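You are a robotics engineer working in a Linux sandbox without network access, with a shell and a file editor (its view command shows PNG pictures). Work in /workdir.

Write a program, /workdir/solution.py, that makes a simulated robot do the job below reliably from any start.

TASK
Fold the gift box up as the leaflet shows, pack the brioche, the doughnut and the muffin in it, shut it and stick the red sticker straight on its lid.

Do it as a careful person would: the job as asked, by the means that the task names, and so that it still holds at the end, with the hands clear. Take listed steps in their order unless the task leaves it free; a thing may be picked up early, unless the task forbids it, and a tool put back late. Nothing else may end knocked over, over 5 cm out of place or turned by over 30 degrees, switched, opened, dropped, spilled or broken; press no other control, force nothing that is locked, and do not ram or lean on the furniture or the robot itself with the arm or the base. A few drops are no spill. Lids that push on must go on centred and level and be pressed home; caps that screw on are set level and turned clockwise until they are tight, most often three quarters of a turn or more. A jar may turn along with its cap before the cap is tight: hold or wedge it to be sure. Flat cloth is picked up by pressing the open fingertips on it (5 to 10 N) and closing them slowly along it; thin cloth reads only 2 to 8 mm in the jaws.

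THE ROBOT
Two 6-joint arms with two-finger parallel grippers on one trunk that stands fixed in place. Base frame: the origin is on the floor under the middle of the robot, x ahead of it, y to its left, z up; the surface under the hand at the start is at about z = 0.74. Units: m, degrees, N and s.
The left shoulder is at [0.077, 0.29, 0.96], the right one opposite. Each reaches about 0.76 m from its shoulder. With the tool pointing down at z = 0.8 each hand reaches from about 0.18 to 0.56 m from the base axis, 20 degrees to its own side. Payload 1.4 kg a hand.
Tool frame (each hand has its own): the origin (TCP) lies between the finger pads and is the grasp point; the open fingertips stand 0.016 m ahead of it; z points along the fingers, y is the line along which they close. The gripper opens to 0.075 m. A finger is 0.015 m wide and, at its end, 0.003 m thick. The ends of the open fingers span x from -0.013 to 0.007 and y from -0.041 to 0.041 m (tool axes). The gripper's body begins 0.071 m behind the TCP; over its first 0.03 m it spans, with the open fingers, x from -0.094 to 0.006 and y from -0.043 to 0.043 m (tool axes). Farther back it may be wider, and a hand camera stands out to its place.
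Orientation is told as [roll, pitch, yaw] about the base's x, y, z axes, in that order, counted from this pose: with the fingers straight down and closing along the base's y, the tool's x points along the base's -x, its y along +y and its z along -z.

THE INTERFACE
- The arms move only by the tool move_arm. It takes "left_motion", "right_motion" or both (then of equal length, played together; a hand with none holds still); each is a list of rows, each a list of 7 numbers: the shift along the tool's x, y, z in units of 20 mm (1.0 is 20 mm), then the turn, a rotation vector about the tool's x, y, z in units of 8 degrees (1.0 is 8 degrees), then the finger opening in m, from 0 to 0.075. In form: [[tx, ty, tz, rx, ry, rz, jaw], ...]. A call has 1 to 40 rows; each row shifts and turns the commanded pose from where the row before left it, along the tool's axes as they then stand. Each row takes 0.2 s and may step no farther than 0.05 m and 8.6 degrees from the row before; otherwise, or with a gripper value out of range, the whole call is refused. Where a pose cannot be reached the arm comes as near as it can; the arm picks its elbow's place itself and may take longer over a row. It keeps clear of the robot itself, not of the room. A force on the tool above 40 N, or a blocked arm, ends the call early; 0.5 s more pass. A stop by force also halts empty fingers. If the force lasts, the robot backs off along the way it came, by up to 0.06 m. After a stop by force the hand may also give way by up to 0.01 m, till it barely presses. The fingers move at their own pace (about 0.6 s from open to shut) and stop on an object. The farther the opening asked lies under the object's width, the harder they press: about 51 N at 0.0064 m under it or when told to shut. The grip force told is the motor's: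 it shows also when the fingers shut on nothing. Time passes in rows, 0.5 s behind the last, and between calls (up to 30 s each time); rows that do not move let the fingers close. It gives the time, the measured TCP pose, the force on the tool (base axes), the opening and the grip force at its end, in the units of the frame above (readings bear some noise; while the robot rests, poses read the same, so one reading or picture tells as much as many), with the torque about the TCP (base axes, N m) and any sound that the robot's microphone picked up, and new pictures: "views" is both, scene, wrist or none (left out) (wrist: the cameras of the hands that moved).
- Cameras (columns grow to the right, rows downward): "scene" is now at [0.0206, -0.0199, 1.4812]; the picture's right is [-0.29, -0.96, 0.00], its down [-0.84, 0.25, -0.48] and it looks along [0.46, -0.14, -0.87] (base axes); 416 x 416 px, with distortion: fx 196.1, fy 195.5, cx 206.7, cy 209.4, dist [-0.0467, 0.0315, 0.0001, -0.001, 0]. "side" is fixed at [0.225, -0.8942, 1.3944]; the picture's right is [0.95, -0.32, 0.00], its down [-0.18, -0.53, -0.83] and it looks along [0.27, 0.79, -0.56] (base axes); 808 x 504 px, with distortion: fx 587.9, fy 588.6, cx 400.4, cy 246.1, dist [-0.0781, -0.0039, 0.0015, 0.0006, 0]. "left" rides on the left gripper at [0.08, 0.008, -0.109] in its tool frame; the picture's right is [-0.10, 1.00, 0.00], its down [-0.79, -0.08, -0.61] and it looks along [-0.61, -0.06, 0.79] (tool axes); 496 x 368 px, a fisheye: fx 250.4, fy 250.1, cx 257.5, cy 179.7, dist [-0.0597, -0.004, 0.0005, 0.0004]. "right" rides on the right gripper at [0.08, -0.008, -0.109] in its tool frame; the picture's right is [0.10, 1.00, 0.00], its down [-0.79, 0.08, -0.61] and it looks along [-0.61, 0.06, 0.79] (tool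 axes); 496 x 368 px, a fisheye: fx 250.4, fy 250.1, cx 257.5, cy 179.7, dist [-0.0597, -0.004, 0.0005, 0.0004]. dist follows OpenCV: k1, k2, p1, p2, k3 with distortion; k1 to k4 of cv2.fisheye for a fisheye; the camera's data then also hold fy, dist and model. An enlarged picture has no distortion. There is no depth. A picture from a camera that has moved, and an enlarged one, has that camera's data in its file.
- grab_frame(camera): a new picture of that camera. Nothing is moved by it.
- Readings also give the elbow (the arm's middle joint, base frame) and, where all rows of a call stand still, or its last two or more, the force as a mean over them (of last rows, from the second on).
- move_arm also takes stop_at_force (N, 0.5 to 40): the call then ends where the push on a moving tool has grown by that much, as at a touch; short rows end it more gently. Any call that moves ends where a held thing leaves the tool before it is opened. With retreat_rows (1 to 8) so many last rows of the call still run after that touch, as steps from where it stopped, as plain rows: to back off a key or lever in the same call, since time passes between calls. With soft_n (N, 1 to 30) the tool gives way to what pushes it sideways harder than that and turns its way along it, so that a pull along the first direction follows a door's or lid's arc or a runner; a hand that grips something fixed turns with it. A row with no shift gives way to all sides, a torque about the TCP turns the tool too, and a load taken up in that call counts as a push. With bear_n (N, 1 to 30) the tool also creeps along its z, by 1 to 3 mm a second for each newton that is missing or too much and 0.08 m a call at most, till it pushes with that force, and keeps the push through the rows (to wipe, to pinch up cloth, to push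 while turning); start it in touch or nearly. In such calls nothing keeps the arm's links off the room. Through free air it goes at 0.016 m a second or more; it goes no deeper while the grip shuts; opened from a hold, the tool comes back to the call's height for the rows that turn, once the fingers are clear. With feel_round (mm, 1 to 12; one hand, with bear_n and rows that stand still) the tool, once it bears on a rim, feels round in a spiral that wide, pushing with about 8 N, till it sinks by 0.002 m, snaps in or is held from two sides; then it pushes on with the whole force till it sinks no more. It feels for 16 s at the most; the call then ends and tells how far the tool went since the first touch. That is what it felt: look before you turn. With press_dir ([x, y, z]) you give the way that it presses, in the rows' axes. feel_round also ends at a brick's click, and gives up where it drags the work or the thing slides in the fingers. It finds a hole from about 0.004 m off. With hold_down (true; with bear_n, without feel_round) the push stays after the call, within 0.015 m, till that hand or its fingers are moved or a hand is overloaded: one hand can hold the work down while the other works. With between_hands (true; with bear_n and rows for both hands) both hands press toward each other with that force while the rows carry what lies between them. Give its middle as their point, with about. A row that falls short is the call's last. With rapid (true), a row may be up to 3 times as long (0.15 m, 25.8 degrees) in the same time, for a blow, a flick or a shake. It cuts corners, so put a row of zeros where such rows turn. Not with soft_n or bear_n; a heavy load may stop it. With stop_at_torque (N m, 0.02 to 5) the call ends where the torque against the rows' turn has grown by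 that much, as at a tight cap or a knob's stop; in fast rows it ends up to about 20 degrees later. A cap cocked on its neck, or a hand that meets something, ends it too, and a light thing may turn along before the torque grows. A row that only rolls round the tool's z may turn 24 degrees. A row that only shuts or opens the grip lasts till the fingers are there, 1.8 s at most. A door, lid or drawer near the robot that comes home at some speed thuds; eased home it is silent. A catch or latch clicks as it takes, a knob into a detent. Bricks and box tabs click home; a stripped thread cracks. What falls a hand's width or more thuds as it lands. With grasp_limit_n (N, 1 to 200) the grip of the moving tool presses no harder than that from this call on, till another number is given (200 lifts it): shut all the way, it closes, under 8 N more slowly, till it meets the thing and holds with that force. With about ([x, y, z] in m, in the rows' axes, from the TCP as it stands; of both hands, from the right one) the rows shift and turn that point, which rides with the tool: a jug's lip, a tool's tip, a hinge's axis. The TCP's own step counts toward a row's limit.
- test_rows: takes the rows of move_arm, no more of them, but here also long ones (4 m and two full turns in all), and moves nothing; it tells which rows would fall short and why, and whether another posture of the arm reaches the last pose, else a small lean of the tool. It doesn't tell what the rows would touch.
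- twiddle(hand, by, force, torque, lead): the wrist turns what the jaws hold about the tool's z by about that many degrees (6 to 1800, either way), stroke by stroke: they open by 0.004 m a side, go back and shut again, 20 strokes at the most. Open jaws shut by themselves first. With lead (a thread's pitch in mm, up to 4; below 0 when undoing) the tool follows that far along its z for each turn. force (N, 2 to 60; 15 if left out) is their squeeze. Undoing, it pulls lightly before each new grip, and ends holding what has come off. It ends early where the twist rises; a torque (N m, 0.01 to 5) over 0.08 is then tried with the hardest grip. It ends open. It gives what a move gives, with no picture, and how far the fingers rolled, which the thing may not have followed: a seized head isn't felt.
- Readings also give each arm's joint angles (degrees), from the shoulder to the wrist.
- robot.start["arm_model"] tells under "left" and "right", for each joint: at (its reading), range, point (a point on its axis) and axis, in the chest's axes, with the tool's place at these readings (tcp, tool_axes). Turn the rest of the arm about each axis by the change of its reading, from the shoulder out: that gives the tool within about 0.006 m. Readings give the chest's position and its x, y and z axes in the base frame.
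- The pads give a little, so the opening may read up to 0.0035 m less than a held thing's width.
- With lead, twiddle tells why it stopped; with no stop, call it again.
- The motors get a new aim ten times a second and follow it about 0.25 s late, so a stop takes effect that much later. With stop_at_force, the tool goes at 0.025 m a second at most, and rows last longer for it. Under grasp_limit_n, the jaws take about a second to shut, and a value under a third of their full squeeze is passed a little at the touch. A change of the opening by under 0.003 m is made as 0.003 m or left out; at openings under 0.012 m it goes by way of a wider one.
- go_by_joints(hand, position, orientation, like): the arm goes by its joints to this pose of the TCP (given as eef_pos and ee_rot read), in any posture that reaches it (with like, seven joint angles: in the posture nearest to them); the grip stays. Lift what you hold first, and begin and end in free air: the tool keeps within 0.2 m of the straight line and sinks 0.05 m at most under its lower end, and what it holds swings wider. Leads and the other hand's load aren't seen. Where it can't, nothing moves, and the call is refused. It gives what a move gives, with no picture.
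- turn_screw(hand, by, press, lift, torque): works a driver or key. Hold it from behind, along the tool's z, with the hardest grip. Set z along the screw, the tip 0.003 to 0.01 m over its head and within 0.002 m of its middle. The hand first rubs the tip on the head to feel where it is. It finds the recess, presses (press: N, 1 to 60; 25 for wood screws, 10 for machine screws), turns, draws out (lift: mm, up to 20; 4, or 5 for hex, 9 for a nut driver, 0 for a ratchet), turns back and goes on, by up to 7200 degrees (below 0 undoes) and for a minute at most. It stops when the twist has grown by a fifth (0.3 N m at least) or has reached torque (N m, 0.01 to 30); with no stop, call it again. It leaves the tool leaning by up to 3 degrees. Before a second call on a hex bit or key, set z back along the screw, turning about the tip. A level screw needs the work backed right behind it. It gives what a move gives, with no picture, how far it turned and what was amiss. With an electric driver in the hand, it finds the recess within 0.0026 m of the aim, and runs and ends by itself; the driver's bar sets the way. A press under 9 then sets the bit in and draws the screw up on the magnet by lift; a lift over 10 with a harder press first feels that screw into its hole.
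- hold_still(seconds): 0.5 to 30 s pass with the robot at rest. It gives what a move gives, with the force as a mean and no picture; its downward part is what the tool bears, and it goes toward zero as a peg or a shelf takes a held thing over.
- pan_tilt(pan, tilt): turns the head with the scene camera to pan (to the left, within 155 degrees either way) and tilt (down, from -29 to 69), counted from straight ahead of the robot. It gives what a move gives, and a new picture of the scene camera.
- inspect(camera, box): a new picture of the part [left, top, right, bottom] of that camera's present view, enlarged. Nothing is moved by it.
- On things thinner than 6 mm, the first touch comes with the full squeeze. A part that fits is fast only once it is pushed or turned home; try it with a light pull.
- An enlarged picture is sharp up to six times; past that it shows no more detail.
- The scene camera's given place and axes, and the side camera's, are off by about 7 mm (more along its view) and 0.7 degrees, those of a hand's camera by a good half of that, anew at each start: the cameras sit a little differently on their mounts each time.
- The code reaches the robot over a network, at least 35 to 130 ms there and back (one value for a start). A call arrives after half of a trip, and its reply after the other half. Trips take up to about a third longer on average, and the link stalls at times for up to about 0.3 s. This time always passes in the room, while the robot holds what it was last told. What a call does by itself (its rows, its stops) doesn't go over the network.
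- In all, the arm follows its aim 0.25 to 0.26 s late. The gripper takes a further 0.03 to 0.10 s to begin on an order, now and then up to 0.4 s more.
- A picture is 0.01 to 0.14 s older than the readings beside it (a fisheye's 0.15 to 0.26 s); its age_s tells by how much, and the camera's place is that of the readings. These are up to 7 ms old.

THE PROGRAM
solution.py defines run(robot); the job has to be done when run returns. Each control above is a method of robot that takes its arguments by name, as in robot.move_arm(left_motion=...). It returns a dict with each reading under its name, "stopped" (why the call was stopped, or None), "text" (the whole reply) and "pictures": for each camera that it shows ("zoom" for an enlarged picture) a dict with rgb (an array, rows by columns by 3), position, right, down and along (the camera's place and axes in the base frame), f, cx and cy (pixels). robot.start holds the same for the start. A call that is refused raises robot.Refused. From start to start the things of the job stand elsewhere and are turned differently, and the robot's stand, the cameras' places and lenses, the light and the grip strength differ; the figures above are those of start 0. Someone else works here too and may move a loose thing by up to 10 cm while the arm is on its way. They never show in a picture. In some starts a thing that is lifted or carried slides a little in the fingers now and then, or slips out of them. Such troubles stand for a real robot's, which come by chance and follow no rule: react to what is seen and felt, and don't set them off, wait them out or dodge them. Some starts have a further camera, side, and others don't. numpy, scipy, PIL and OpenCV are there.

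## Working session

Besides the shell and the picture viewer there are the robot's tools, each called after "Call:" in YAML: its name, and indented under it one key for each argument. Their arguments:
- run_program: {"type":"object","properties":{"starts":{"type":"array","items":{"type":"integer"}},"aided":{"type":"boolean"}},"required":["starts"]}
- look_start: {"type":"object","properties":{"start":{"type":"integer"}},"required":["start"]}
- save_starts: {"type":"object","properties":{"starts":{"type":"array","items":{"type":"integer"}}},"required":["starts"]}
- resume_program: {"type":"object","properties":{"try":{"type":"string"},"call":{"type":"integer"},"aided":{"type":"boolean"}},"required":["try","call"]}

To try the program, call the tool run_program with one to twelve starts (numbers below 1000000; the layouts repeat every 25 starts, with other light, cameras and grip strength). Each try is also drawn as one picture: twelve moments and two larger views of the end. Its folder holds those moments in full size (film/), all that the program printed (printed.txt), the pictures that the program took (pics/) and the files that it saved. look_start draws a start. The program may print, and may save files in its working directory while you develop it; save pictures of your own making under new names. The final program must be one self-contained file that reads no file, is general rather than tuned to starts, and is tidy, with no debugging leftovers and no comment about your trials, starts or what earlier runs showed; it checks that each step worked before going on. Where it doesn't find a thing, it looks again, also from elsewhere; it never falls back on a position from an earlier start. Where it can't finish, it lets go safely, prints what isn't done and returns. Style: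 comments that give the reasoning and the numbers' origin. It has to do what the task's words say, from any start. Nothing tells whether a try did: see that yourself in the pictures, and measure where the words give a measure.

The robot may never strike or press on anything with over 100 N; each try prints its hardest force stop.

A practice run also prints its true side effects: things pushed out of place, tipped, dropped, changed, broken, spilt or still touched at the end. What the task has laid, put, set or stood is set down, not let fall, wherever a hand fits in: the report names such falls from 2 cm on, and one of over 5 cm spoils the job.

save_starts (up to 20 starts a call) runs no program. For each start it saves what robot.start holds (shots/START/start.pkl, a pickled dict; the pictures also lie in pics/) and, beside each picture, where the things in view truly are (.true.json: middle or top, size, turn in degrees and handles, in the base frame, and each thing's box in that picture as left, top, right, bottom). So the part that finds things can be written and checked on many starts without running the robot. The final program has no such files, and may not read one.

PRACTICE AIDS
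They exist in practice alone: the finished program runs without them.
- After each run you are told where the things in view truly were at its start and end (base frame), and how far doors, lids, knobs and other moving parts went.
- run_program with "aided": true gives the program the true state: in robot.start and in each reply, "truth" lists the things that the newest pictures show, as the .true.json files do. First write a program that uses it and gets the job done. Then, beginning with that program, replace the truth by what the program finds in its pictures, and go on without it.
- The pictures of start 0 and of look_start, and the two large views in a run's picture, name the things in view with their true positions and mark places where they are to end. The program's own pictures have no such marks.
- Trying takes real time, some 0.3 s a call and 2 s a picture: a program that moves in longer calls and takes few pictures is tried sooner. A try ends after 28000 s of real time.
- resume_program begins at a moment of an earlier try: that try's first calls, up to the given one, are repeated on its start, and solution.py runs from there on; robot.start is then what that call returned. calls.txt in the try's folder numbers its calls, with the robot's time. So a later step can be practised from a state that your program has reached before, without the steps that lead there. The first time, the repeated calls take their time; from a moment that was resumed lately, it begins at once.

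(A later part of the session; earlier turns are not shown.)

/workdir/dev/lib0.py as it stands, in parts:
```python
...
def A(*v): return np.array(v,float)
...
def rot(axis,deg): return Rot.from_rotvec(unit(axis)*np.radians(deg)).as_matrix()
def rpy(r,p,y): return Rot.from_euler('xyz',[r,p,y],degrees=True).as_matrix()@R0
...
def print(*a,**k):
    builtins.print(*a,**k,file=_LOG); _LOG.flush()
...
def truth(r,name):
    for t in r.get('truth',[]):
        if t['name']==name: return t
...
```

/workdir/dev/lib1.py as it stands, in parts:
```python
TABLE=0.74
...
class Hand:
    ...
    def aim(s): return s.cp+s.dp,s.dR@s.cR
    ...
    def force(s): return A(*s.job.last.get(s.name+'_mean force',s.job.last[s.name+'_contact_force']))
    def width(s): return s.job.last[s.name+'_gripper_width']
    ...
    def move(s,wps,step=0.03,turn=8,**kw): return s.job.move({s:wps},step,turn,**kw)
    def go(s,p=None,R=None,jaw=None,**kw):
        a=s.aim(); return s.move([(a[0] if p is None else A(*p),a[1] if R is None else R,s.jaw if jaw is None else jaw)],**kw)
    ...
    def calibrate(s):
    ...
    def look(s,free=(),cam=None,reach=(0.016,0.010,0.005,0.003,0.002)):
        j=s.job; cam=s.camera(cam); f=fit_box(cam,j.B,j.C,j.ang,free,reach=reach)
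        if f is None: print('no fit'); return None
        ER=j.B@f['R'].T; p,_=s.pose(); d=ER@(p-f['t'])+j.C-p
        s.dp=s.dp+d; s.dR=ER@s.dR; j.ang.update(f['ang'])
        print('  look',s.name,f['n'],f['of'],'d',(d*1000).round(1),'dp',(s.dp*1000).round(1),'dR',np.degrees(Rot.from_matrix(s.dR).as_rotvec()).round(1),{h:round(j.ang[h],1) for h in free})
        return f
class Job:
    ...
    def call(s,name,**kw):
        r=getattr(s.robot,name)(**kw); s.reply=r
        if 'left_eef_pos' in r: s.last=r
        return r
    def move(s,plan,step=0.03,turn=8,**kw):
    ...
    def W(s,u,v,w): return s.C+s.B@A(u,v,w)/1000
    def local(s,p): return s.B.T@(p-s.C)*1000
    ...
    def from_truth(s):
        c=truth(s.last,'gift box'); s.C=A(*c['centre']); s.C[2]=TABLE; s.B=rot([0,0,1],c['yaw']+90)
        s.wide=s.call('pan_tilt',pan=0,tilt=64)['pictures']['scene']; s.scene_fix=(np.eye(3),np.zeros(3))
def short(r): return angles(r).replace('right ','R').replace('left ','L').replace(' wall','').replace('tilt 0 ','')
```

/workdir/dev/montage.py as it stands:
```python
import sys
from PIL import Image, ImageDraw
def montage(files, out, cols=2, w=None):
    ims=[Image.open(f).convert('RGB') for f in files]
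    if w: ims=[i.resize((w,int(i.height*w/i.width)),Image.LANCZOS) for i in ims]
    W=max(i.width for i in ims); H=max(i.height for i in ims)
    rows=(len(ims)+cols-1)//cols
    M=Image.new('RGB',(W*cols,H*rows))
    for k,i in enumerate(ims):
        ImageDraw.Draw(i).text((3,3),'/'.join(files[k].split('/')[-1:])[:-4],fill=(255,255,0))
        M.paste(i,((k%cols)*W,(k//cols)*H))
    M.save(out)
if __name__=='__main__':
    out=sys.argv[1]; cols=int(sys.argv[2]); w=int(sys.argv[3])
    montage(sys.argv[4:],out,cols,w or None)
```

Call:
run_program:
  starts: [21]
  aided: true

```text
start 21: the program ran to its end; ended at 99 s after 40 calls; force stops 0; side effects: gift box is still touched; gift box front is still touched; picture: runs/014_start21/film.png
truly, at the start (base frame, m): gift box middle [0.389, -0.005, 0.741], turned -88.0 degrees; brioche middle [0.395, 0.295, 0.757]; gift box inside top [0.393, -0.005, 0.742], turned -88.0 degrees; doughnut middle [0.486, 0.296, 0.758]; muffin middle [0.575, 0.292, 0.758]; red sticker middle [0.529, -0.349, 0.815], turned -90.0 degrees; gift box left front ear middle [0.306, 0.129, 0.741], turned to -0.0 degrees (shut 90.0, open 0.0); gift box left wall top middle [0.383, 0.169, 0.741], turned to 0.0 degrees (shut 90.0, open 0.0); gift box left inner wall middle [0.383, 0.199, 0.741], turned to 0.0 degrees (shut 90.0, open 0.0); gift box left outer wall middle [0.384, 0.139, 0.741], turned to 0.0 degrees (shut 90.0, open 0.0); gift box left back ear middle [0.463, 0.133, 0.741], turned to 0.0 degrees (shut 90.0, open 0.0); gift box front wall middle [0.309, -0.007, 0.741], turned to -0.0 degrees (shut 90.0, open 0.0); cocoa bun packet middle [0.455, -0.64, 0.819], turned -90.0 degrees; gift box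 right inner wall middle [0.394, -0.209, 0.741], turned to 0.0 degrees (shut 90.0, open 0.0); green label clip middle [0.36, -0.695, 0.777], turned -90.0 degrees; gift box back wall middle [0.469, -0.003, 0.741], turned to -0.0 degrees (shut 90.0, open 0.0)
truly, at the end (base frame, m): gift box middle [0.396, -0.01, 0.741], turned -86.0 degrees; brioche middle [0.395, 0.295, 0.757]; gift box inside top [0.4, -0.01, 0.742], turned -86.0 degrees; doughnut middle [0.486, 0.296, 0.758]; muffin middle [0.575, 0.292, 0.758]; red sticker middle [0.529, -0.349, 0.815], turned -90.0 degrees; gift box front wall middle [0.317, -0.016, 0.741], turned to -0.0 degrees (shut 90.0, open 0.0); gift box left outer wall middle [0.387, 0.133, 0.741], turned to 0.0 degrees (shut 90.0, open 0.0); gift box right front ear middle [0.327, -0.151, 0.741], turned to 0.0 degrees (shut 90.0, open 0.0); gift box left back ear middle [0.466, 0.13, 0.741], turned to 0.0 degrees (shut 90.0, open 0.0); gift box back wall middle [0.476, -0.005, 0.741], turned to 0.0 degrees (shut 90.0, open 0.0); gift box left wall top middle [0.385, 0.163, 0.741], turned to -0.0 degrees (shut 90.0, open 0.0); gift box left front ear middle [0.31, 0.12, 0.741], turned to 0.0 degrees (shut 90.0, open 0.0); gift box right outer wall middle [0.405, -0.154, 0.741], turned to 0.0 degrees (shut 90.0, open 0.0); gift box left inner wall middle [0.383, 0.193, 0.741], turned to 0.0 degrees (shut 90.0, open 0.0); gift box left lid wing middle [0.548, 0.128, 0.741], turned to 0.0 degrees (shut 90.0, open 0.0)
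truly, parts that move: gift box left front ear turns from 90 (shut) to 0 (open) degrees: -0 at the start, -0 to -0 on the way, 0 at the end; gift box left wall top turns from 90 (shut) to 0 (open) degrees: 0 at the start, 0 to 0 on the way, -0 at the end; gift box left inner wall turns from 90 (shut) to 0 (open) degrees: 0 at the start, 0 to 0 on the way, 0 at the end; gift box left outer wall turns from 90 (shut) to 0 (open) degrees: 0 at the start, 0 to 0 on the way, 0 at the end; gift box left back ear turns from 90 (shut) to 0 (open) degrees: 0 at the start, 0 to 0 on the way, 0 at the end; gift box front wall turns from 90 (shut) to 0 (open) degrees: -0 at the start, -0 to 1 on the way, -0 at the end; gift box right inner wall turns from 90 (shut) to 0 (open) degrees: 0 at the start, 0 to 0 on the way, 0 at the end; gift box back wall turns from 90 (shut) to 0 (open) degrees: -0 at the start, -0 to -0 on the way, 0 at the end
```

```bash
cd /workdir; d=$(ls -d runs/* | tail -1); cat $d/log.txt | cut -c1-200; python3 dev/montage.py dev/m.png 3 500 $d/film/0[2-7]*
```

```text
left mount [-0.2 -4.  -6.4] [-0.3   0.    0.54]
right mount [ 1.2  2.2 -3.2] [ 0.14  0.   -0.24]
  look right 300 416 d [ 3.5 -5.5 -1.1] dp [ 3.5 -5.5 -1.1] dR [-0.6  1.6 -0.9] {}
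  look left 263 418 d [  6.8   6.1 -14.8] dp [  6.8   6.1 -14.8] dR [1.  1.8 0.2] {}
  look right 199 405 d [-0.2 -4.9 -3.4] dp [  3.3 -10.4  -4.5] dR [-1.9  2.2  0.1] {}
box [0.392, -0.008, 0.741] -88.0 
to 30 box [0.396, -0.01, 0.741] -86.0 front=1.0 [ 0.8  0.8 -1.1]
  back box [0.396, -0.01, 0.741] -86.0 
  3s box [0.396, -0.01, 0.741] -86.0 
to 60 box [0.396, -0.01, 0.741] -86.0  [-0.5 -0.7  0.1]
  back box [0.396, -0.01, 0.741] -86.0 
  3s box [0.396, -0.01, 0.741] -86.0 
to 90 box [0.396, -0.01, 0.741] -86.0  [-0.4 -0.5 -1.1]
  back box [0.396, -0.01, 0.741] -86.0 
  3s box [0.396, -0.01, 0.741] -86.0 
to 110 box [0.396, -0.01, 0.741] -86.0  [-0.3 -1.  -0.2]
  back box [0.396, -0.01, 0.741] -86.0 
  3s box [0.396, -0.01, 0.741] -86.0 
to 135 box [0.396, -0.01, 0.741] -86.0  [-2.  -0.2  0.6]
  back box [0.396, -0.01, 0.741] -86.0 
  3s box [0.396, -0.01, 0.741] -86.0 
to 160 box [0.396, -0.01, 0.741] -86.0  [ 1.1  0.4 -0.2]
  back box [0.396, -0.01, 0.741] -86.0 
  3s box [0.396, -0.01, 0.741] -86.0 
  30s box [0.396, -0.01, 0.741] -86.0 
```

View /workdir/dev/m.png

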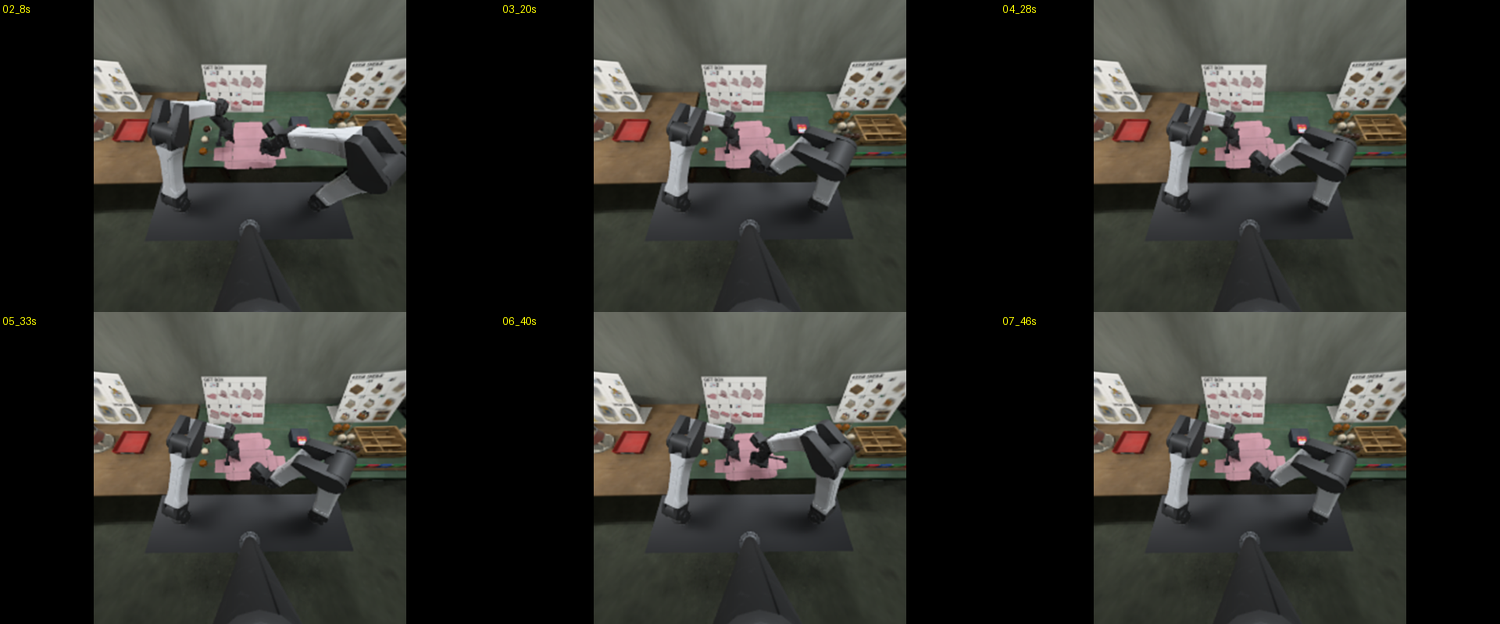

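```bash
cd /workdir; cat > dev/e9.py <<'EOF'
def run(robot):
    j=Job(robot); j.from_truth(); W=j.W; B=j.B; L,R=j.L,j.R
    print(robot.start['arm_model']['right']['range'])
    j.move({L:[(W(0,250,160),B@rpy(0,0,0),0.075)],R:[(W(-20,-120,130),B@rpy(0,0,0),0.075)]})
    R.calibrate(); R.look()
    def retruth():
        c=truth(j.last,'gift box')
    def trial(h,u,edge,Lh,top,hinge,grip,press):
        sg=h.sg; print('TRIAL',hinge,top,grip,press)
        def pose(vin,w,roll,jaw,cmdjaw):
            Rr=B@rpy(sg*roll,0,0); return (W(u,sg*vin,w)-Rr@A(0,-sg*jaw/2000,0.016),Rr,cmdjaw)
        def st(tag,pic=False):
            if pic: j.call('inspect',camera=h.name,box=[260-90,90,260+90,224])
            p,Rm=h.pose(); print(tag,j.local(p+Rm@A(0,sg*h.width()/2,0.016)).round(1),j.local(p+Rm@A(0,-sg*h.width()/2,0.016)).round(1),h.width(),j.last[h.name+'_grasp_force'],h.force(),short(j.last))
        vin=edge+5-75
        h.move([pose(vin,60,0,75,0.075)]); h.look(); h.move([pose(vin,15,0,75,0.075)]); h.look()
        h.move([pose(vin,-press,0,75,0.075)],0.008); st('down',1)
        h.move([pose(vin,-press,0,70,0)]*1,grasp_limit_n=grip); h.go(); st('shut',1)
        d=edge-Lh-vin
        for a in range(10,top+1,10):
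            e=A(d+Lh*np.cos(np.radians(a)),Lh*np.sin(np.radians(a)))
            h.move([pose(vin,-press,np.degrees(np.arctan2(e[1],e[0])),np.linalg.norm(e),0)],turn=4); st(a,a in(20,top))
        h.go(jaw=0.075); st('open',1)
        h.go(h.aim()[0]+A(0,0,0.1)); st('up')
        j.call('hold_still',seconds=5); st('5s')
    trial(R,-75,162,48.5,60,'fearR',6,35)
    trial(R,75,162,48.5,90,'bearR',6,35)
    trial(R,0,232,56,40,'innerR',6,35)
    j.call('hold_still',seconds=30); print(short(j.last))
EOF
cat dev/lib0.py dev/boxmodel.py dev/lib1.py dev/e9.py > solution.py
```

```text
(no output)
```

Call:
run_program:
  starts: [21]
  aided: true

```text
start 21: the program ran to its end; ended at 105 s after 70 calls; force stops 0; side effects: none; picture: runs/015_start21/film.png
truly, at the start (base frame, m): gift box middle [0.389, -0.005, 0.741], turned -88.0 degrees; brioche middle [0.395, 0.295, 0.757]; gift box inside top [0.393, -0.005, 0.742], turned -88.0 degrees; doughnut middle [0.486, 0.296, 0.758]; muffin middle [0.575, 0.292, 0.758]; red sticker middle [0.529, -0.349, 0.815], turned -90.0 degrees; gift box left front ear middle [0.306, 0.129, 0.741], turned to -0.0 degrees (shut 90.0, open 0.0); gift box left wall top middle [0.383, 0.169, 0.741], turned to 0.0 degrees (shut 90.0, open 0.0); gift box left inner wall middle [0.383, 0.199, 0.741], turned to 0.0 degrees (shut 90.0, open 0.0); gift box left outer wall middle [0.384, 0.139, 0.741], turned to 0.0 degrees (shut 90.0, open 0.0); gift box left back ear middle [0.463, 0.133, 0.741], turned to 0.0 degrees (shut 90.0, open 0.0); gift box front wall middle [0.309, -0.007, 0.741], turned to -0.0 degrees (shut 90.0, open 0.0); cocoa bun packet middle [0.455, -0.64, 0.819], turned -90.0 degrees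; gift box right inner wall middle [0.394, -0.209, 0.741], turned to 0.0 degrees (shut 90.0, open 0.0); green label clip middle [0.36, -0.695, 0.777], turned -90.0 degrees; gift box back wall middle [0.469, -0.003, 0.741], turned to -0.0 degrees (shut 90.0, open 0.0)
truly, at the end (base frame, m): gift box middle [0.354, -0.031, 0.741], turned -82.0 degrees; brioche middle [0.395, 0.295, 0.757]; gift box inside top [0.358, -0.03, 0.742], turned -82.0 degrees; doughnut middle [0.486, 0.296, 0.758]; muffin middle [0.575, 0.292, 0.758]; red sticker middle [0.529, -0.349, 0.815], turned -90.0 degrees; gift box right inner wall middle [0.383, -0.233, 0.741], turned to 0.0 degrees (shut 90.0, open 0.0); gift box right wall top middle [0.379, -0.203, 0.741], turned to 0.0 degrees (shut 90.0, open 0.0); gift box right front ear middle [0.296, -0.176, 0.745], turned to 9.5 degrees (shut 90.0, open 0.0); gift box right outer wall middle [0.375, -0.173, 0.741], turned to 0.0 degrees (shut 90.0, open 0.0); gift box left inner wall middle [0.325, 0.171, 0.741], turned to -0.0 degrees (shut 90.0, open 0.0); gift box left wall top middle [0.329, 0.142, 0.741], turned to -0.0 degrees (shut 90.0, open 0.0); gift box left back ear middle [0.412, 0.115, 0.741], turned to 0.1 degrees (shut 90.0, open 0.0); gift box left outer wall middle [0.333, 0.112, 0.741], turned to 0.0 degrees (shut 90.0, open 0.0); gift box right back ear middle [0.451, -0.154, 0.742], turned to 3.4 degrees (shut 90.0, open 0.0); gift box left lid wing middle [0.494, 0.119, 0.741], turned to 0.0 degrees (shut 90.0, open 0.0)
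truly, parts that move: gift box left front ear turns from 90 (shut) to 0 (open) degrees: -0 at the start, -0 to -0 on the way, -0 at the end; gift box left wall top turns from 90 (shut) to 0 (open) degrees: 0 at the start, 0 to 0 on the way, -0 at the end; gift box left inner wall turns from 90 (shut) to 0 (open) degrees: 0 at the start, 0 to 0 on the way, -0 at the end; gift box left outer wall turns from 90 (shut) to 0 (open) degrees: 0 at the start, 0 to 0 on the way, 0 at the end; gift box left back ear turns from 90 (shut) to 0 (open) degrees: 0 at the start, 0 to 0.1 on the way, 0.1 at the end; gift box front wall turns from 90 (shut) to 0 (open) degrees: -0 at the start, -0 to -0 on the way, 0 at the end; gift box right inner wall turns from 90 (shut) to 0 (open) degrees: 0 at the start, 0 to 0 on the way, 0 at the end; gift box back wall turns from 90 (shut) to 0 (open) degrees: -0 at the start, -0.1 to 0.1 on the way, 0 at the end
```

```bash
cd /workdir; d=$(ls -d runs/* | tail -1); cat $d/log.txt | cut -c1-200; python3 dev/montage.py dev/m.png 5 300 $(ls $d/pics/*zoom.png | tail -n +2)
```

```text
[[-148.0, 173.0], [-88.0, 118.0], [0.0, 0.0], [2.0, 175.0], [-88.0, 88.0], [2.0, 178.0], [-118.0, 118.0]]
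right mount [ 1.1  1.7 -3.4] [ 0.09  0.   -0.15]
  look right 305 419 d [ 2.3 -4.6 -0.4] dp [ 2.3 -4.6 -0.4] dR [-0.3  1.6 -0.8] {}
TRIAL fearR 60 6 35
  look right 208 410 d [ 2.4 -0.3  1.6] dp [ 4.7 -4.9  1.2] dR [-0.5  1.7 -0.7] {}
  look right 184 407 d [-0.3 -1.1  1.2] dp [ 4.4 -6.   2.4] dR [-0.5  1.6 -0.7] {}
down [ -76.6 -165.9    0.2] [-76.8 -91.6   1.9] 0.0744 0.1 [-1.2 -6.3 26.9] box [0.389, -0.005, 0.741] -88.0 
shut [ -76.4 -162.2    0.4] [-76.7 -92.3   2.2] 0.0699 4.9 [-0.44 -3.68 25.46] box [0.389, -0.006, 0.741] -88.0 
10 [ -76.7 -160.     9.5] [-77.  -92.    2.7] 0.0684 6.8 [ 0.4 -3.2 24.8] box [0.389, -0.006, 0.741] -88.0 Rfront ear=10.7
20 [ -76.6 -157.3   18.2] [-77.5 -94.    3.1] 0.0651 9.0 [ 0.1 -1.3 21.9] box [0.389, -0.006, 0.741] -88.0 Rfront ear=21.6
30 [ -75.4 -144.6   20.2] [-76.4 -98.8   3.2] 0.0488 0.1 [-0.5  3.2 19. ] box [0.389, -0.006, 0.741] -88.0 Rfront ear=9.5
40 [ -75.4 -129.8   18.2] [ -76.2 -101.5    3.7] 0.0318 0.0 [-1.   2.5 14.1] box [0.389, -0.008, 0.741] -88.0 Rfront ear=9.5
50 [ -75.5 -119.2   13.3] [ -75.8 -106.4    4.5] 0.0155 0.0 [0.6 3.1 8.6] box [0.389, -0.011, 0.741] -88.0 Rfront ear=9.5
60 [ -77.9 -121.7    5.5] [ -77.9 -121.4    5.2] 0.0004 0.0 [-1.2 -1.2  5.2] box [0.389, -0.024, 0.741] -88.0 Rfront ear=9.5
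open [ -71.9 -164.8   60.4] [ -79.  -118.4    3.8] 0.0736 0.2 [ 1.85 -1.34 10.  ] box [0.389, -0.024, 0.741] -88.0 Rfront ear=9.5
up [ -74.4 -143.7  108.9] [-75.1 -89.   58. ] 0.0747 0.1 [ 0.7 -1.2 -0.9] box [0.385, -0.009, 0.741] -88.0 Rfront ear=9.5
5s [ -74.3 -143.5  108.8] [-75.1 -88.8  57.9] 0.0747 0.0 [-0.02 -0.09 -0.21] box [0.385, -0.009, 0.741] -88.0 Rfront ear=9.5
TRIAL bearR 90 6 35
  look right 201 417 d [-3.3  7.9 -2. ] dp [1.  2.  0.4] dR [-1.1  1.5 -0.7] {}
  look right 191 415 d [ 2.8 -0.7  1.3] dp [3.8 1.3 1.7] dR [-0.3  2.  -0.7] {}
down [  76.3 -163.6    0.5] [ 76.3 -89.2   2. ] 0.0744 0.0 [-0.8 -3.4 12. ] box [0.385, -0.009, 0.741] -88.0 Rfront ear=9.5
shut [  76.6 -159.1    0.7] [ 76.6 -91.4   2.1] 0.0677 8.7 [-1.59 -2.88 13.66] box [0.385, -0.011, 0.741] -88.0 Rfront ear=9.5
10 [  76.5 -158.2    8.5] [ 76.4 -91.2   2.2] 0.0673 6.0 [-1.7 -2.2 12.8] box [0.385, -0.011, 0.741] -88.0 Rback ear=10.0 Rfront ear=9.5
20 [  80.1 -132.3    9.1] [  79.9 -104.8    3.2] 0.0281 0.1 [-1.8 -0.2 10.7] box [0.387, -0.019, 0.741] -88.0 Rback ear=3.4 Rfront ear=9.5
30 [  80.1 -116.4    4.3] [  80.1 -116.     4.1] 0.0004 0.1 [-1.7  0.8  9.2] box [0.386, -0.031, 0.741] -87.0 Rback ear=3.4 Rfront ear=9.5
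40 [  79.8 -115.4    4.8] [  79.8 -115.1    4.6] 0.0004 0.0 [-2.5 -0.1  7.3] box [0.386, -0.031, 0.741] -87.0 Rback ear=3.4 Rfront ear=9.5
  !! ['right hand out of reach, approached as far as the arm can: row 2 (row 2: joint 4 at its end (1 is at the shoulder); short by 0.003 m and 3.0 degrees)']
  STOP None
50 [ 107.2 -106.7   11.7] [ 107.2 -106.7   11.7] 0.0 0.1 [-4.5 -2.1 12.8] box [0.402, -0.032, 0.741] -84.0 Rback ear=3.4 Rfront ear=9.5
  !! ['right hand out of reach, approached as far as the arm can: row 1 (row 1: joint 4 at its end (1 is at the shoulder); short by 0.007 m and 3.0 degrees)']
  STOP None
60 [ 103.6 -110.7    5.2] [ 103.6 -110.7    5.2] 0.0 0.0 [1.2 1.  8.3] box [0.402, -0.036, 0.741] -82.0 Rback ear=3.4 Rfront ear=9.5
  !! ['right hand out of reach, approached as far as the arm can: row 1 (row 1: joint 4 at its end (1 is at the shoulder); short by 0.004 m and 3.0 degrees)']
  STOP None
70 [ 107.4 -108.2    6.3] [ 107.4 -108.2    6.3] 0.0 0.2 [1.5 0.9 9.2] box [0.403, -0.038, 0.741] -80.0 Rback ear=3.4 Rfront ear=9.5
  !! ['right hand out of reach, approached as far as the arm can: row 2 (row 2: joint 4 at its end (1 is at the shoulder); short by 0.003 m and 3.0 degrees)']
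  STOP None
80 [ 107.4 -111.8    5.6] [ 107.4 -111.8    5.6] 0.0 0.0 [-4.5 -2.5 12.5] box [0.399, -0.045, 0.741] -77.0 Rback ear=3.4 Rfront ear=9.5
  !! ['right hand out of reach, approached as far as the arm can: row 1 (row 1: joint 4 at its end (1 is at the shoulder); short by 0.004 m and 3.0 degrees)']
  STOP None
90 [ 104.5 -113.9    6.3] [ 104.5 -113.6    6.1] 0.0004 0.0 [2.8 1.9 9. ] box [0.394, -0.05, 0.741] -76.0 Rback ear=3.4 Rfront ear=9.5
open [ 118.5 -146.7   47.4] [122.7 -86.6   5.7] 0.0733 0.1 [-0.98 -2.26 13.65] box [0.417, -0.019, 0.741] -79.0 Rback ear=3.4 Rfront ear=9.5
  !! ['right hand out of reach, approached as far as the arm can: row 1 (row 1: joint 4 at its end (1 is at the shoulder); short by 0.009 m and 0.0 degrees)']
  STOP None
up [ 110.3 -148.9   48.6] [116.3 -88.3   6.6] 0.074 0.1 [3.5 0.1 9.7] box [0.413, -0.018, 0.741] -80.0 Rback ear=3.4 Rfront ear=9.5
5s [ 110.1 -148.6   48.2] [116.1 -88.2   6.5] 0.0736 0.1 [ 2.64 -0.28 10.06] box [0.413, -0.018, 0.741] -80.0 Rback ear=3.4 Rfront ear=9.5
TRIAL innerR 40 6 35
  look right 39 382 d [ 105.2   37.7 -114.9] dp [ 109.    38.9 -113.3] dR [ 15.8 -13.3  16.7] {}
  look right 26 411 d [-60.   42.8  38.5] dp [ 49.1  81.8 -74.8] dR [ -6.1 -17.5   6.6] {}
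down [ -50.2 -237.6  -30.6] [ -46.  -163.3  -32.2] 0.0744 0.1 [-0.9  0.1 -0.5] box [0.354, -0.031, 0.741] -82.0 Rfront ear=9.5 Rback ear=3.4
shut [ -47.6 -222.3  -31. ] [ -45.  -174.7  -31.8] 0.0477 0.0 [-0.46 -0.32 -0.05] box [0.354, -0.031, 0.741] -82.0 Rfront ear=9.5 Rback ear=3.4
10 [ -45.6 -207.6  -24.9] [ -45.  -187.1  -27.9] 0.0207 0.1 [ 0.6 -0.5 -0.4] box [0.354, -0.031, 0.741] -82.0 Rfront ear=9.5 Rback ear=3.4
20 [ -45.  -196.3  -22.9] [ -45.  -196.3  -22.9] 0.0 0.1 [-0.7  0.   0.7] box [0.354, -0.031, 0.741] -82.0 Rfront ear=9.5 Rback ear=3.4
30 [ -43.6 -194.9  -18.6] [ -43.6 -194.9  -18.6] 0.0 0.1 [-1.3 -0.2 -0.5] box [0.354, -0.031, 0.741] -82.0 Rfront ear=9.5 Rback ear=3.4
40 [ -42.7 -191.6  -14.2] [ -42.7 -191.6  -14.2] 0.0 0.0 [-0.1 -0.2 -0.1] box [0.354, -0.031, 0.741] -82.0 Rfront ear=9.5 Rback ear=3.4
open [ -40.7 -223.7    5.6] [ -45.1 -160.7  -34.3] 0.0747 0.0 [-0.15 -0.32  0.12] box [0.354, -0.031, 0.741] -82.0 Rfront ear=9.5 Rback ear=3.4
  !! ['right hand out of reach, approached as far as the arm can: row 3 (row 3: joint 4 at its end (1 is at the shoulder); short by 0.01 m and 0.0 degrees)']
  STOP None
up [ -29.4 -222.9   65. ] [ -34. -160.   25.] 0.0747 0.1 [0.2 0.1 0.6] box [0.354, -0.031, 0.741] -82.0 Rfront ear=9.5 Rback ear=3.4
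5s [ -29.3 -222.8   65. ] [ -33.9 -159.9   25. ] 0.0747 0.1 [-0.02 -0.05 -0.23] box [0.354, -0.031, 0.741] -82.0 Rfront ear=9.5 Rback ear=3.4
box [0.354, -0.031, 0.741] -82.0 Rfront ear=9.5 Rback ear=3.4
```

View /workdir/dev/m.png

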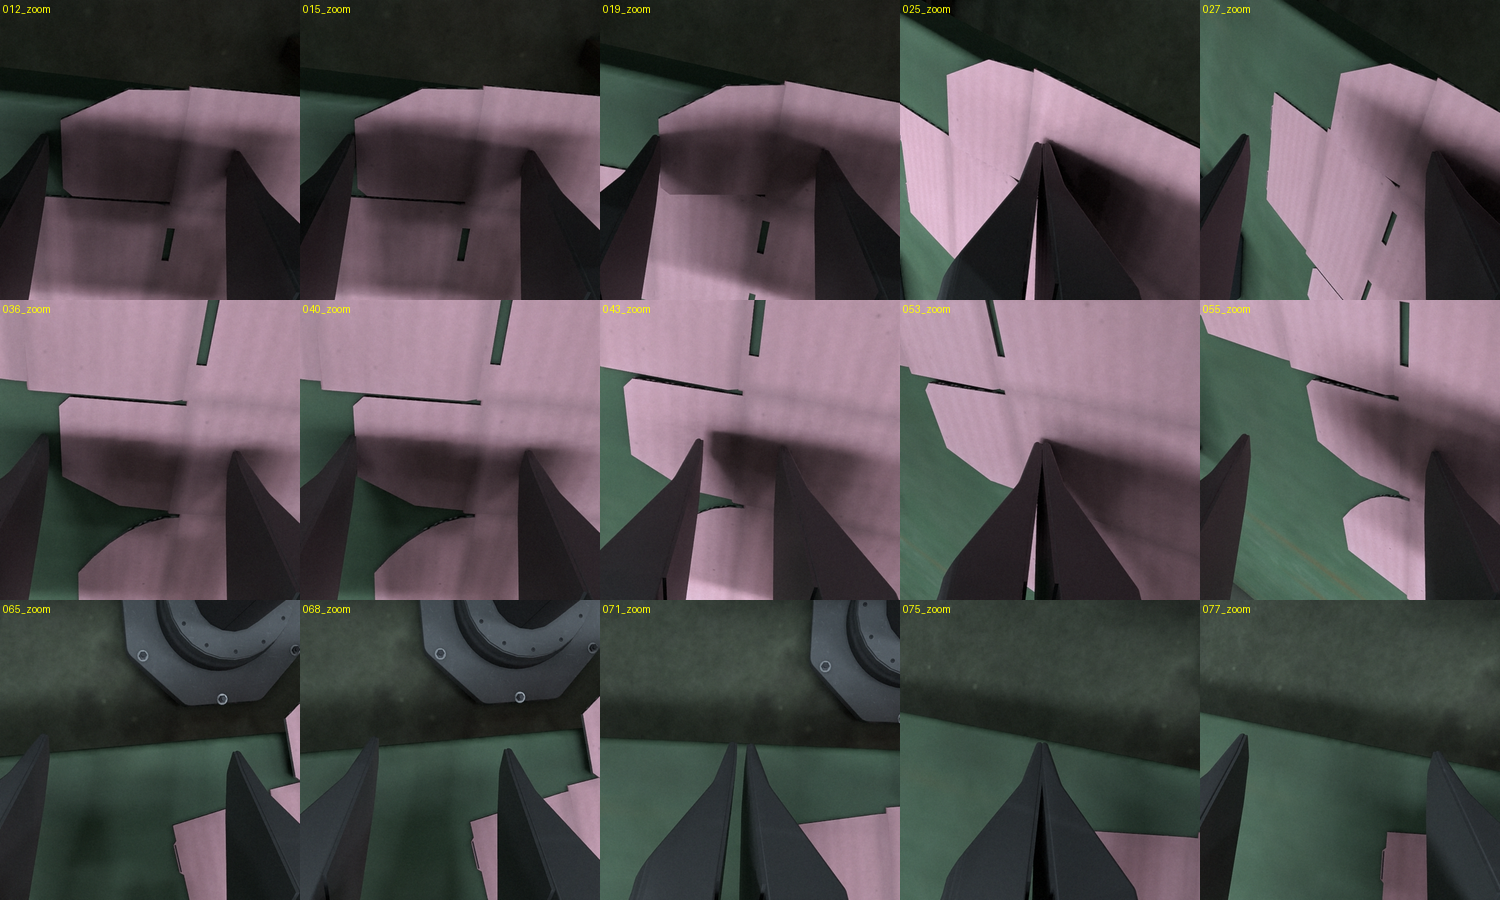

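```bash
cd /workdir; cat > dev/e10.py <<'EOF'
def run(robot):
    j=Job(robot); j.from_truth(); W=j.W; L,R=j.L,j.R
    def retruth():
        c=truth(j.last,'gift box'); j.C=A(*c['centre']); j.C[2]=TABLE; j.B=rot([0,0,1],c['yaw']+90)
    j.move({L:[(W(0,250,160),j.B@rpy(0,0,0),0.075)],R:[(W(-20,-120,130),j.B@rpy(0,0,0),0.075)]})
    R.calibrate(); L.calibrate(); R.look(); L.look()
    def st(h,tag,pic=False):
        sg=h.sg
        if pic: j.call('inspect',camera=h.name,box=[260-90,90,260+90,224])
        p,Rm=h.pose(); print(tag,j.local(p+Rm@A(0,sg*h.width()/2,0.016)).round(1),j.local(p+Rm@A(0,-sg*h.width()/2,0.016)).round(1),h.width(),j.last[h.name+'_grasp_force'],h.force(),short(j.last))
    def pinch(h,u,edge,Lh,top,grip,press):
        sg=h.sg; print('PINCH',top,grip,press); retruth()
        def pose(vin,w,roll,jaw,cmdjaw):
            Rr=j.B@rpy(sg*roll,0,0); return (W(u,sg*vin,w)-Rr@A(0,-sg*jaw/2000,0.016),Rr,cmdjaw)
        vin=edge+4-75
        h.move([pose(vin,60,0,75,0.075)]); h.look(); h.move([pose(vin,15,0,75,0.075)]); h.look()
        h.move([pose(vin,-press,0,75,0.075)],0.008); st(h,'down')
        h.move([pose(vin,-press,0,70,0)]*1,grasp_limit_n=grip); h.go(); st(h,'shut')
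        d=edge-Lh-vin
        for a in top:
            e=A(d+Lh*np.cos(np.radians(a)),Lh*np.sin(np.radians(a)))
            h.move([pose(vin,-press,np.degrees(np.arctan2(e[1],e[0])),np.linalg.norm(e),0)],turn=8); st(h,a)
        h.go(jaw=0.075); st(h,'open',1)
        h.go(h.aim()[0]+A(0,0,0.1)); st(h,'up')
    def fold(h,u,hinge,Lh,tops):
        sg=h.sg
        def tip(dv,w,tilt): Rr=j.B@rpy(-sg*tilt,0,0); return (W(u,sg*(hinge+dv),w)-Rr@A(0,0,0.016),Rr,0)
        h.move([tip(Lh+10,60,50)]); h.move([tip(Lh+10,15,50)]); h.look(reach=(0.008,0.004,0.002))
        h.move([tip(Lh+10,-3,50),tip(Lh-15,-3,50)],0.005); st(h,'under',1)
        def arc(a,r=32): return tip(r*np.cos(np.radians(a))+4*np.sin(np.radians(a)),r*np.sin(np.radians(a))-4*np.cos(np.radians(a)),50-max(0,a-60)*0.3)
        for top in tops:
            h.move([arc(a) for a in range(10,top+1,10)],0.02); st(h,('to',top),1)
            h.move([arc(a) for a in range(top,9,-10)],0.02); st(h,'  back')
            j.call('hold_still',seconds=3); st(h,'  3s')
        h.move([tip(Lh+30,10,50),tip(Lh+30,110,30)])
    pinch(R,-75,162,48.5,(12,24,36),14,35)
    retruth(); RL=j.B@rot([1,0,0],-30)@rpy(0,0,-90)
    L.go(W(-15,20,80),RL,0.075); L.look(); L.go(W(-15,0,20)); L.go(W(-15,0,-20),step=0.01); retruth()
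    fold(R,-78,113.5,48.5,(40,60,90,120,150,170))
    j.call('hold_still',seconds=30); print(short(j.last))
    pinch(R,0,232,56,(12,24,36),14,35)
    j.call('hold_still',seconds=30); print(short(j.last))
EOF
cat dev/lib0.py dev/boxmodel.py dev/lib1.py dev/e10.py > solution.py
```

```text
(no output)
```

Call:
run_program:
  starts: [21]
  aided: true

```text
start 21: the program ran to its end; ended at 156 s after 70 calls; force stops 0; side effects: none; picture: runs/016_start21/film.png
truly, at the start (base frame, m): gift box middle [0.389, -0.005, 0.741], turned -88.0 degrees; brioche middle [0.395, 0.295, 0.757]; gift box inside top [0.393, -0.005, 0.742], turned -88.0 degrees; doughnut middle [0.486, 0.296, 0.758]; muffin middle [0.575, 0.292, 0.758]; red sticker middle [0.529, -0.349, 0.815], turned -90.0 degrees; gift box left front ear middle [0.306, 0.129, 0.741], turned to -0.0 degrees (shut 90.0, open 0.0); gift box left wall top middle [0.383, 0.169, 0.741], turned to 0.0 degrees (shut 90.0, open 0.0); gift box left inner wall middle [0.383, 0.199, 0.741], turned to 0.0 degrees (shut 90.0, open 0.0); gift box left outer wall middle [0.384, 0.139, 0.741], turned to 0.0 degrees (shut 90.0, open 0.0); gift box left back ear middle [0.463, 0.133, 0.741], turned to 0.0 degrees (shut 90.0, open 0.0); gift box front wall middle [0.309, -0.007, 0.741], turned to -0.0 degrees (shut 90.0, open 0.0); cocoa bun packet middle [0.455, -0.64, 0.819], turned -90.0 degrees; gift box right inner wall middle [0.394, -0.209, 0.741], turned to 0.0 degrees (shut 90.0, open 0.0); green label clip middle [0.36, -0.695, 0.777], turned -90.0 degrees; gift box back wall middle [0.469, -0.003, 0.741], turned to -0.0 degrees (shut 90.0, open 0.0)
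truly, at the end (base frame, m): gift box middle [0.395, 0.024, 0.741], turned -93.0 degrees; brioche middle [0.395, 0.295, 0.757]; gift box inside top [0.399, 0.023, 0.742], turned -93.0 degrees; doughnut middle [0.486, 0.296, 0.758]; muffin middle [0.575, 0.292, 0.758]; red sticker middle [0.529, -0.349, 0.815], turned -90.0 degrees; gift box right wall top middle [0.387, -0.15, 0.741], turned to 0.6 degrees (shut 90.0, open 0.0); gift box right inner wall middle [0.385, -0.18, 0.741], turned to -0.3 degrees (shut 90.0, open 0.0); gift box right outer wall middle [0.388, -0.12, 0.741], turned to -0.0 degrees (shut 90.0, open 0.0); gift box left outer wall middle [0.402, 0.167, 0.741], turned to 0.3 degrees (shut 90.0, open 0.0); gift box right back ear middle [0.467, -0.116, 0.741], turned to 0.0 degrees (shut 90.0, open 0.0); gift box right front ear middle [0.311, -0.108, 0.746], turned to 12.1 degrees (shut 90.0, open 0.0); gift box left front ear middle [0.324, 0.163, 0.741], turned to 0.4 degrees (shut 90.0, open 0.0); gift box left wall top middle [0.404, 0.198, 0.741], turned to 0.0 degrees (shut 90.0, open 0.0); gift box front wall middle [0.316, 0.028, 0.741], turned to 0.0 degrees (shut 90.0, open 0.0); gift box left back ear middle [0.48, 0.156, 0.741], turned to 0.5 degrees (shut 90.0, open 0.0)
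truly, parts that move: gift box left front ear turns from 90 (shut) to 0 (open) degrees: -0 at the start, -0 to 0.4 on the way, 0.4 at the end; gift box left wall top turns from 90 (shut) to 0 (open) degrees: 0 at the start, 0 to 0 on the way, 0 at the end; gift box left inner wall turns from 90 (shut) to 0 (open) degrees: 0 at the start, 0 to 0 on the way, 0 at the end; gift box left outer wall turns from 90 (shut) to 0 (open) degrees: 0 at the start, 0 to 0.4 on the way, 0.3 at the end; gift box left back ear turns from 90 (shut) to 0 (open) degrees: 0 at the start, 0 to 0.5 on the way, 0.5 at the end; gift box front wall turns from 90 (shut) to 0 (open) degrees: -0 at the start, -0 to -0 on the way, 0 at the end; gift box right inner wall turns from 90 (shut) to 0 (open) degrees: 0 at the start, -0.3 to 6.8 on the way, -0.3 at the end; gift box back wall turns from 90 (shut) to 0 (open) degrees: -0 at the start, -0 to -0 on the way, -0 at the end
```

```bash
cd /workdir; d=$(ls -d runs/* | tail -1); cat $d/log.txt | cut -c1-200; python3 dev/montage.py dev/m.png 5 300 $(ls $d/pics/*zoom.png | tail -n +3)
```

```text
right mount [ 0.9  1.8 -3.2] [ 0.07  0.   -0.11]
left mount [ -2.2  -4.5 -10.1] [ 2.3   0.   -4.33]
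  look right 309 419 d [ 2.4 -4.5 -0.3] dp [ 2.4 -4.5 -0.3] dR [-0.3  1.6 -0.8] {}
no fit
PINCH (12, 24, 36) 14 35
  look right 206 410 d [ 1.2 -0.6  1.1] dp [ 3.6 -5.1  0.8] dR [-0.7  1.9 -0.7] {}
  look right 180 408 d [ 0.  -1.7  2. ] dp [ 3.6 -6.7  2.8] dR [-0.5  1.7 -0.7] {}
down [ -75.  -165.5    1.4] [-75.4 -91.1   2.6] 0.0744 0.2 [-1.1 -6.  26.3] box [0.389, -0.005, 0.741] -88.0 
shut [ -75.5 -160.8    1.3] [-75.7 -91.2   2.8] 0.0696 15.3 [-0.23 -6.35 25.38] box [0.389, -0.005, 0.741] -88.0 
12 [ -75.2 -159.4   11.2] [-75.8 -91.1   3. ] 0.0688 11.8 [-0.6 -3.1 23.4] box [0.389, -0.005, 0.741] -88.0 Rfront ear=12.3
24 [ -75.4 -155.6   21.2] [-76.7 -96.9   3.4] 0.0614 7.4 [ 0.  -1.5 21.5] box [0.389, -0.005, 0.741] -88.0 Rfront ear=25.4
36 [ -75.  -145.1   23.9] [ -76.6 -104.2    4. ] 0.0455 0.0 [ 0.7  0.7 15.5] box [0.389, -0.005, 0.741] -88.0 Rfront ear=10.5
open [ -74.2 -167.8   39.2] [ -77.5 -103.4    3.8] 0.0736 0.0 [ 0.62 -0.24 18.06] box [0.389, -0.005, 0.741] -88.0 Rfront ear=10.5
up [ -75.1 -159.7   93.2] [-75.9 -92.5  61.3] 0.0744 0.0 [ 0.5 -0.3 -1.1] box [0.389, -0.004, 0.741] -89.0 Rfront ear=10.5
  !! ['left hand out of reach, approached as far as the arm can: row 8 (row 8: the arm would meet the other arm; short by 0.006 m and 2.0 degrees)']
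  STOP None
  look left 250 415 d [  8.5   2.8 -16.8] dp [  8.5   2.8 -16.8] dR [ 3.5 -1.6 -4.3] {}
  !! ['left hand out of reach, approached as far as the arm can: row 1 (row 1: the arm would meet the other arm; short by 0.026 m and 0.0 degrees)']
  STOP None
  !! ['left hand out of reach, approached as far as the arm can: row 1 (row 1: the arm would meet the other arm; short by 0.01 m and 0.0 degrees)']
  STOP None
  look right 139 396 d [ 1.4 -4.3 -3.4] dp [  5.  -11.   -0.6] dR [ 1.3  2.  -0.2] {}
under [ -75.2 -150.7   -0. ] [ -75.2 -150.7   -0. ] 0.0 0.0 [ 0.4 -4.2  3.2] box [0.394, 0.007, 0.741] -90.0 Rfront ear=12.1
('to', 40) [ -78.8 -139.4   17. ] [ -78.8 -139.4   17. ] 0.0 0.0 [ 1.  -0.1 -1.9] box [0.394, 0.016, 0.747] -92.0 tilt 2 Rfront ear=17.8
  back [ -79.4 -144.1    3.4] [ -79.4 -144.1    3.4] 0.0 0.0 [-1.7  0.2  0.6] box [0.394, 0.018, 0.741] -92.0 Rfront ear=12.5
  3s [ -79.5 -144.     3.4] [ -79.5 -144.     3.4] 0.0 0.1 [-0.51  0.09  0.32] box [0.394, 0.018, 0.741] -92.0 Rfront ear=12.5
('to', 60) [ -78.7 -131.7   25.7] [ -78.7 -131.7   25.7] 0.0 0.1 [ 0.2 -1.2 -1.4] box [0.395, 0.025, 0.741] -93.0 Rfront ear=12.1
  back [ -79.7 -145.     3.5] [ -79.7 -145.     3.5] 0.0 0.0 [0.1 0.1 0.7] box [0.395, 0.025, 0.741] -93.0 Rfront ear=12.1
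  3s [ -78.7 -144.9    3.2] [ -78.7 -144.9    3.2] 0.0 0.2 [0.08 0.11 0.21] box [0.395, 0.025, 0.741] -93.0 Rfront ear=12.1
('to', 90) [ -80.4 -117.2   31. ] [ -80.4 -117.2   31. ] 0.0 0.1 [ 0.  -0.3 -1.1] box [0.395, 0.025, 0.741] -93.0 Rfront ear=12.1
  back [ -79.2 -145.5    2.2] [ -79.2 -145.5    2.2] 0.0 0.1 [0.6 0.3 0.1] box [0.395, 0.025, 0.741] -93.0 Rfront ear=12.1
  3s [ -79.2 -145.4    2.1] [ -79.2 -145.4    2.1] 0.0 0.0 [-0.1   0.04  0.05] box [0.395, 0.025, 0.741] -93.0 Rfront ear=12.1
('to', 120) [ -80.6 -102.    28.3] [ -80.6 -102.    28.3] 0.0 0.1 [-0.4 -0.6 -1.3] box [0.395, 0.025, 0.741] -93.0 Rfront ear=12.1
  back [ -80.1 -145.5    1.8] [ -80.1 -145.5    1.8] 0.0 0.1 [ 0.   1.2 -0.1] box [0.395, 0.025, 0.741] -93.0 Rfront ear=12.1
  3s [ -80.1 -145.4    1.9] [ -80.1 -145.4    1.9] 0.0 0.0 [-0.38  0.04  0.34] box [0.395, 0.025, 0.741] -93.0 Rfront ear=12.1
('to', 150) [-78.9 -88.3  20.6] [-78.9 -88.3  20.6] 0.0 0.1 [ 0.  -1.   0.1] box [0.395, 0.025, 0.741] -93.0 Rfront ear=12.1
  back [ -80.1 -144.9    1.9] [ -80.1 -144.9    1.9] 0.0 0.0 [-0.5  1.2  0.7] box [0.395, 0.025, 0.741] -93.0 Rfront ear=12.1
  3s [ -80.  -144.9    2. ] [ -80.  -144.9    2. ] 0.0 0.1 [-0.27 -0.05  0.21] box [0.395, 0.025, 0.741] -93.0 Rfront ear=12.1
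('to', 170) [-78.4 -83.8  11.1] [-78.4 -83.8  11.1] 0.0 0.1 [-1.   0.3  0.1] box [0.395, 0.025, 0.741] -93.0 Rfront ear=12.1
  back [ -79.9 -145.9    1.8] [ -79.9 -145.9    1.8] 0.0 0.0 [-1.4  0.4  0.8] box [0.395, 0.025, 0.741] -93.0 Rfront ear=12.1
  3s [ -79.8 -145.9    1.8] [ -79.8 -145.9    1.8] 0.0 0.0 [-0.14  0.11  0.15] box [0.395, 0.025, 0.741] -93.0 Rfront ear=12.1
box [0.395, 0.025, 0.741] -93.0 Rfront ear=12.1
PINCH (12, 24, 36) 14 35
  look right 259 416 d [-6.   7.7  1. ] dp [-0.9 -3.4  0.4] dR [ 0.7  1.6 -0.9] {}
  look right 223 409 d [-0.   1.3  1.9] dp [-0.9 -2.1  2.3] dR [-0.3  1.7 -1. ] {}
down [   0.7 -232.6    0.3] [   0.6 -157.9    1.8] 0.0747 0.0 [-2.6 -2.7 20.9] box [0.395, 0.025, 0.741] -93.0 Rfront ear=12.1
shut [   0.8 -229.4    0.2] [   0.7 -158.8    1.6] 0.0707 12.9 [-0.8  -2.73 19.41] box [0.395, 0.024, 0.741] -93.0 Rfront ear=12.1
12 [   0.4 -228.    11.5] [   0.3 -158.4    2. ] 0.0703 11.5 [-2.6 -2.4 19. ] box [0.395, 0.024, 0.741] -93.0 Rinner=6.8 Rwall top=5.2 Rfront ear=12.1
24 [   1.4 -215.5   19.9] [   0.7 -162.     2.8] 0.0562 0.0 [-0.3  0.2 12.7] box [0.396, 0.022, 0.741] -93.0 Rfront ear=12.1
36 [   2.3 -203.2   22.9] [   1.3 -165.2    2.9] 0.0429 0.1 [-1.4  1.3 12.8] box [0.396, 0.02, 0.741] -93.0 Rfront ear=12.1
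open [   1.4 -228.1   43.7] [  -1.8 -164.     5.4] 0.0747 0.0 [ 0.26 -0.9   2.75] box [0.395, 0.024, 0.741] -93.0 Rfront ear=12.1
up [   1.4 -227.8   98.3] [  -0.3 -162.5   61.2] 0.0751 0.1 [-0.9 -0.6 -0.1] box [0.395, 0.024, 0.741] -93.0 Rfront ear=12.1
box [0.395, 0.024, 0.741] -93.0 Rfront ear=12.1
```

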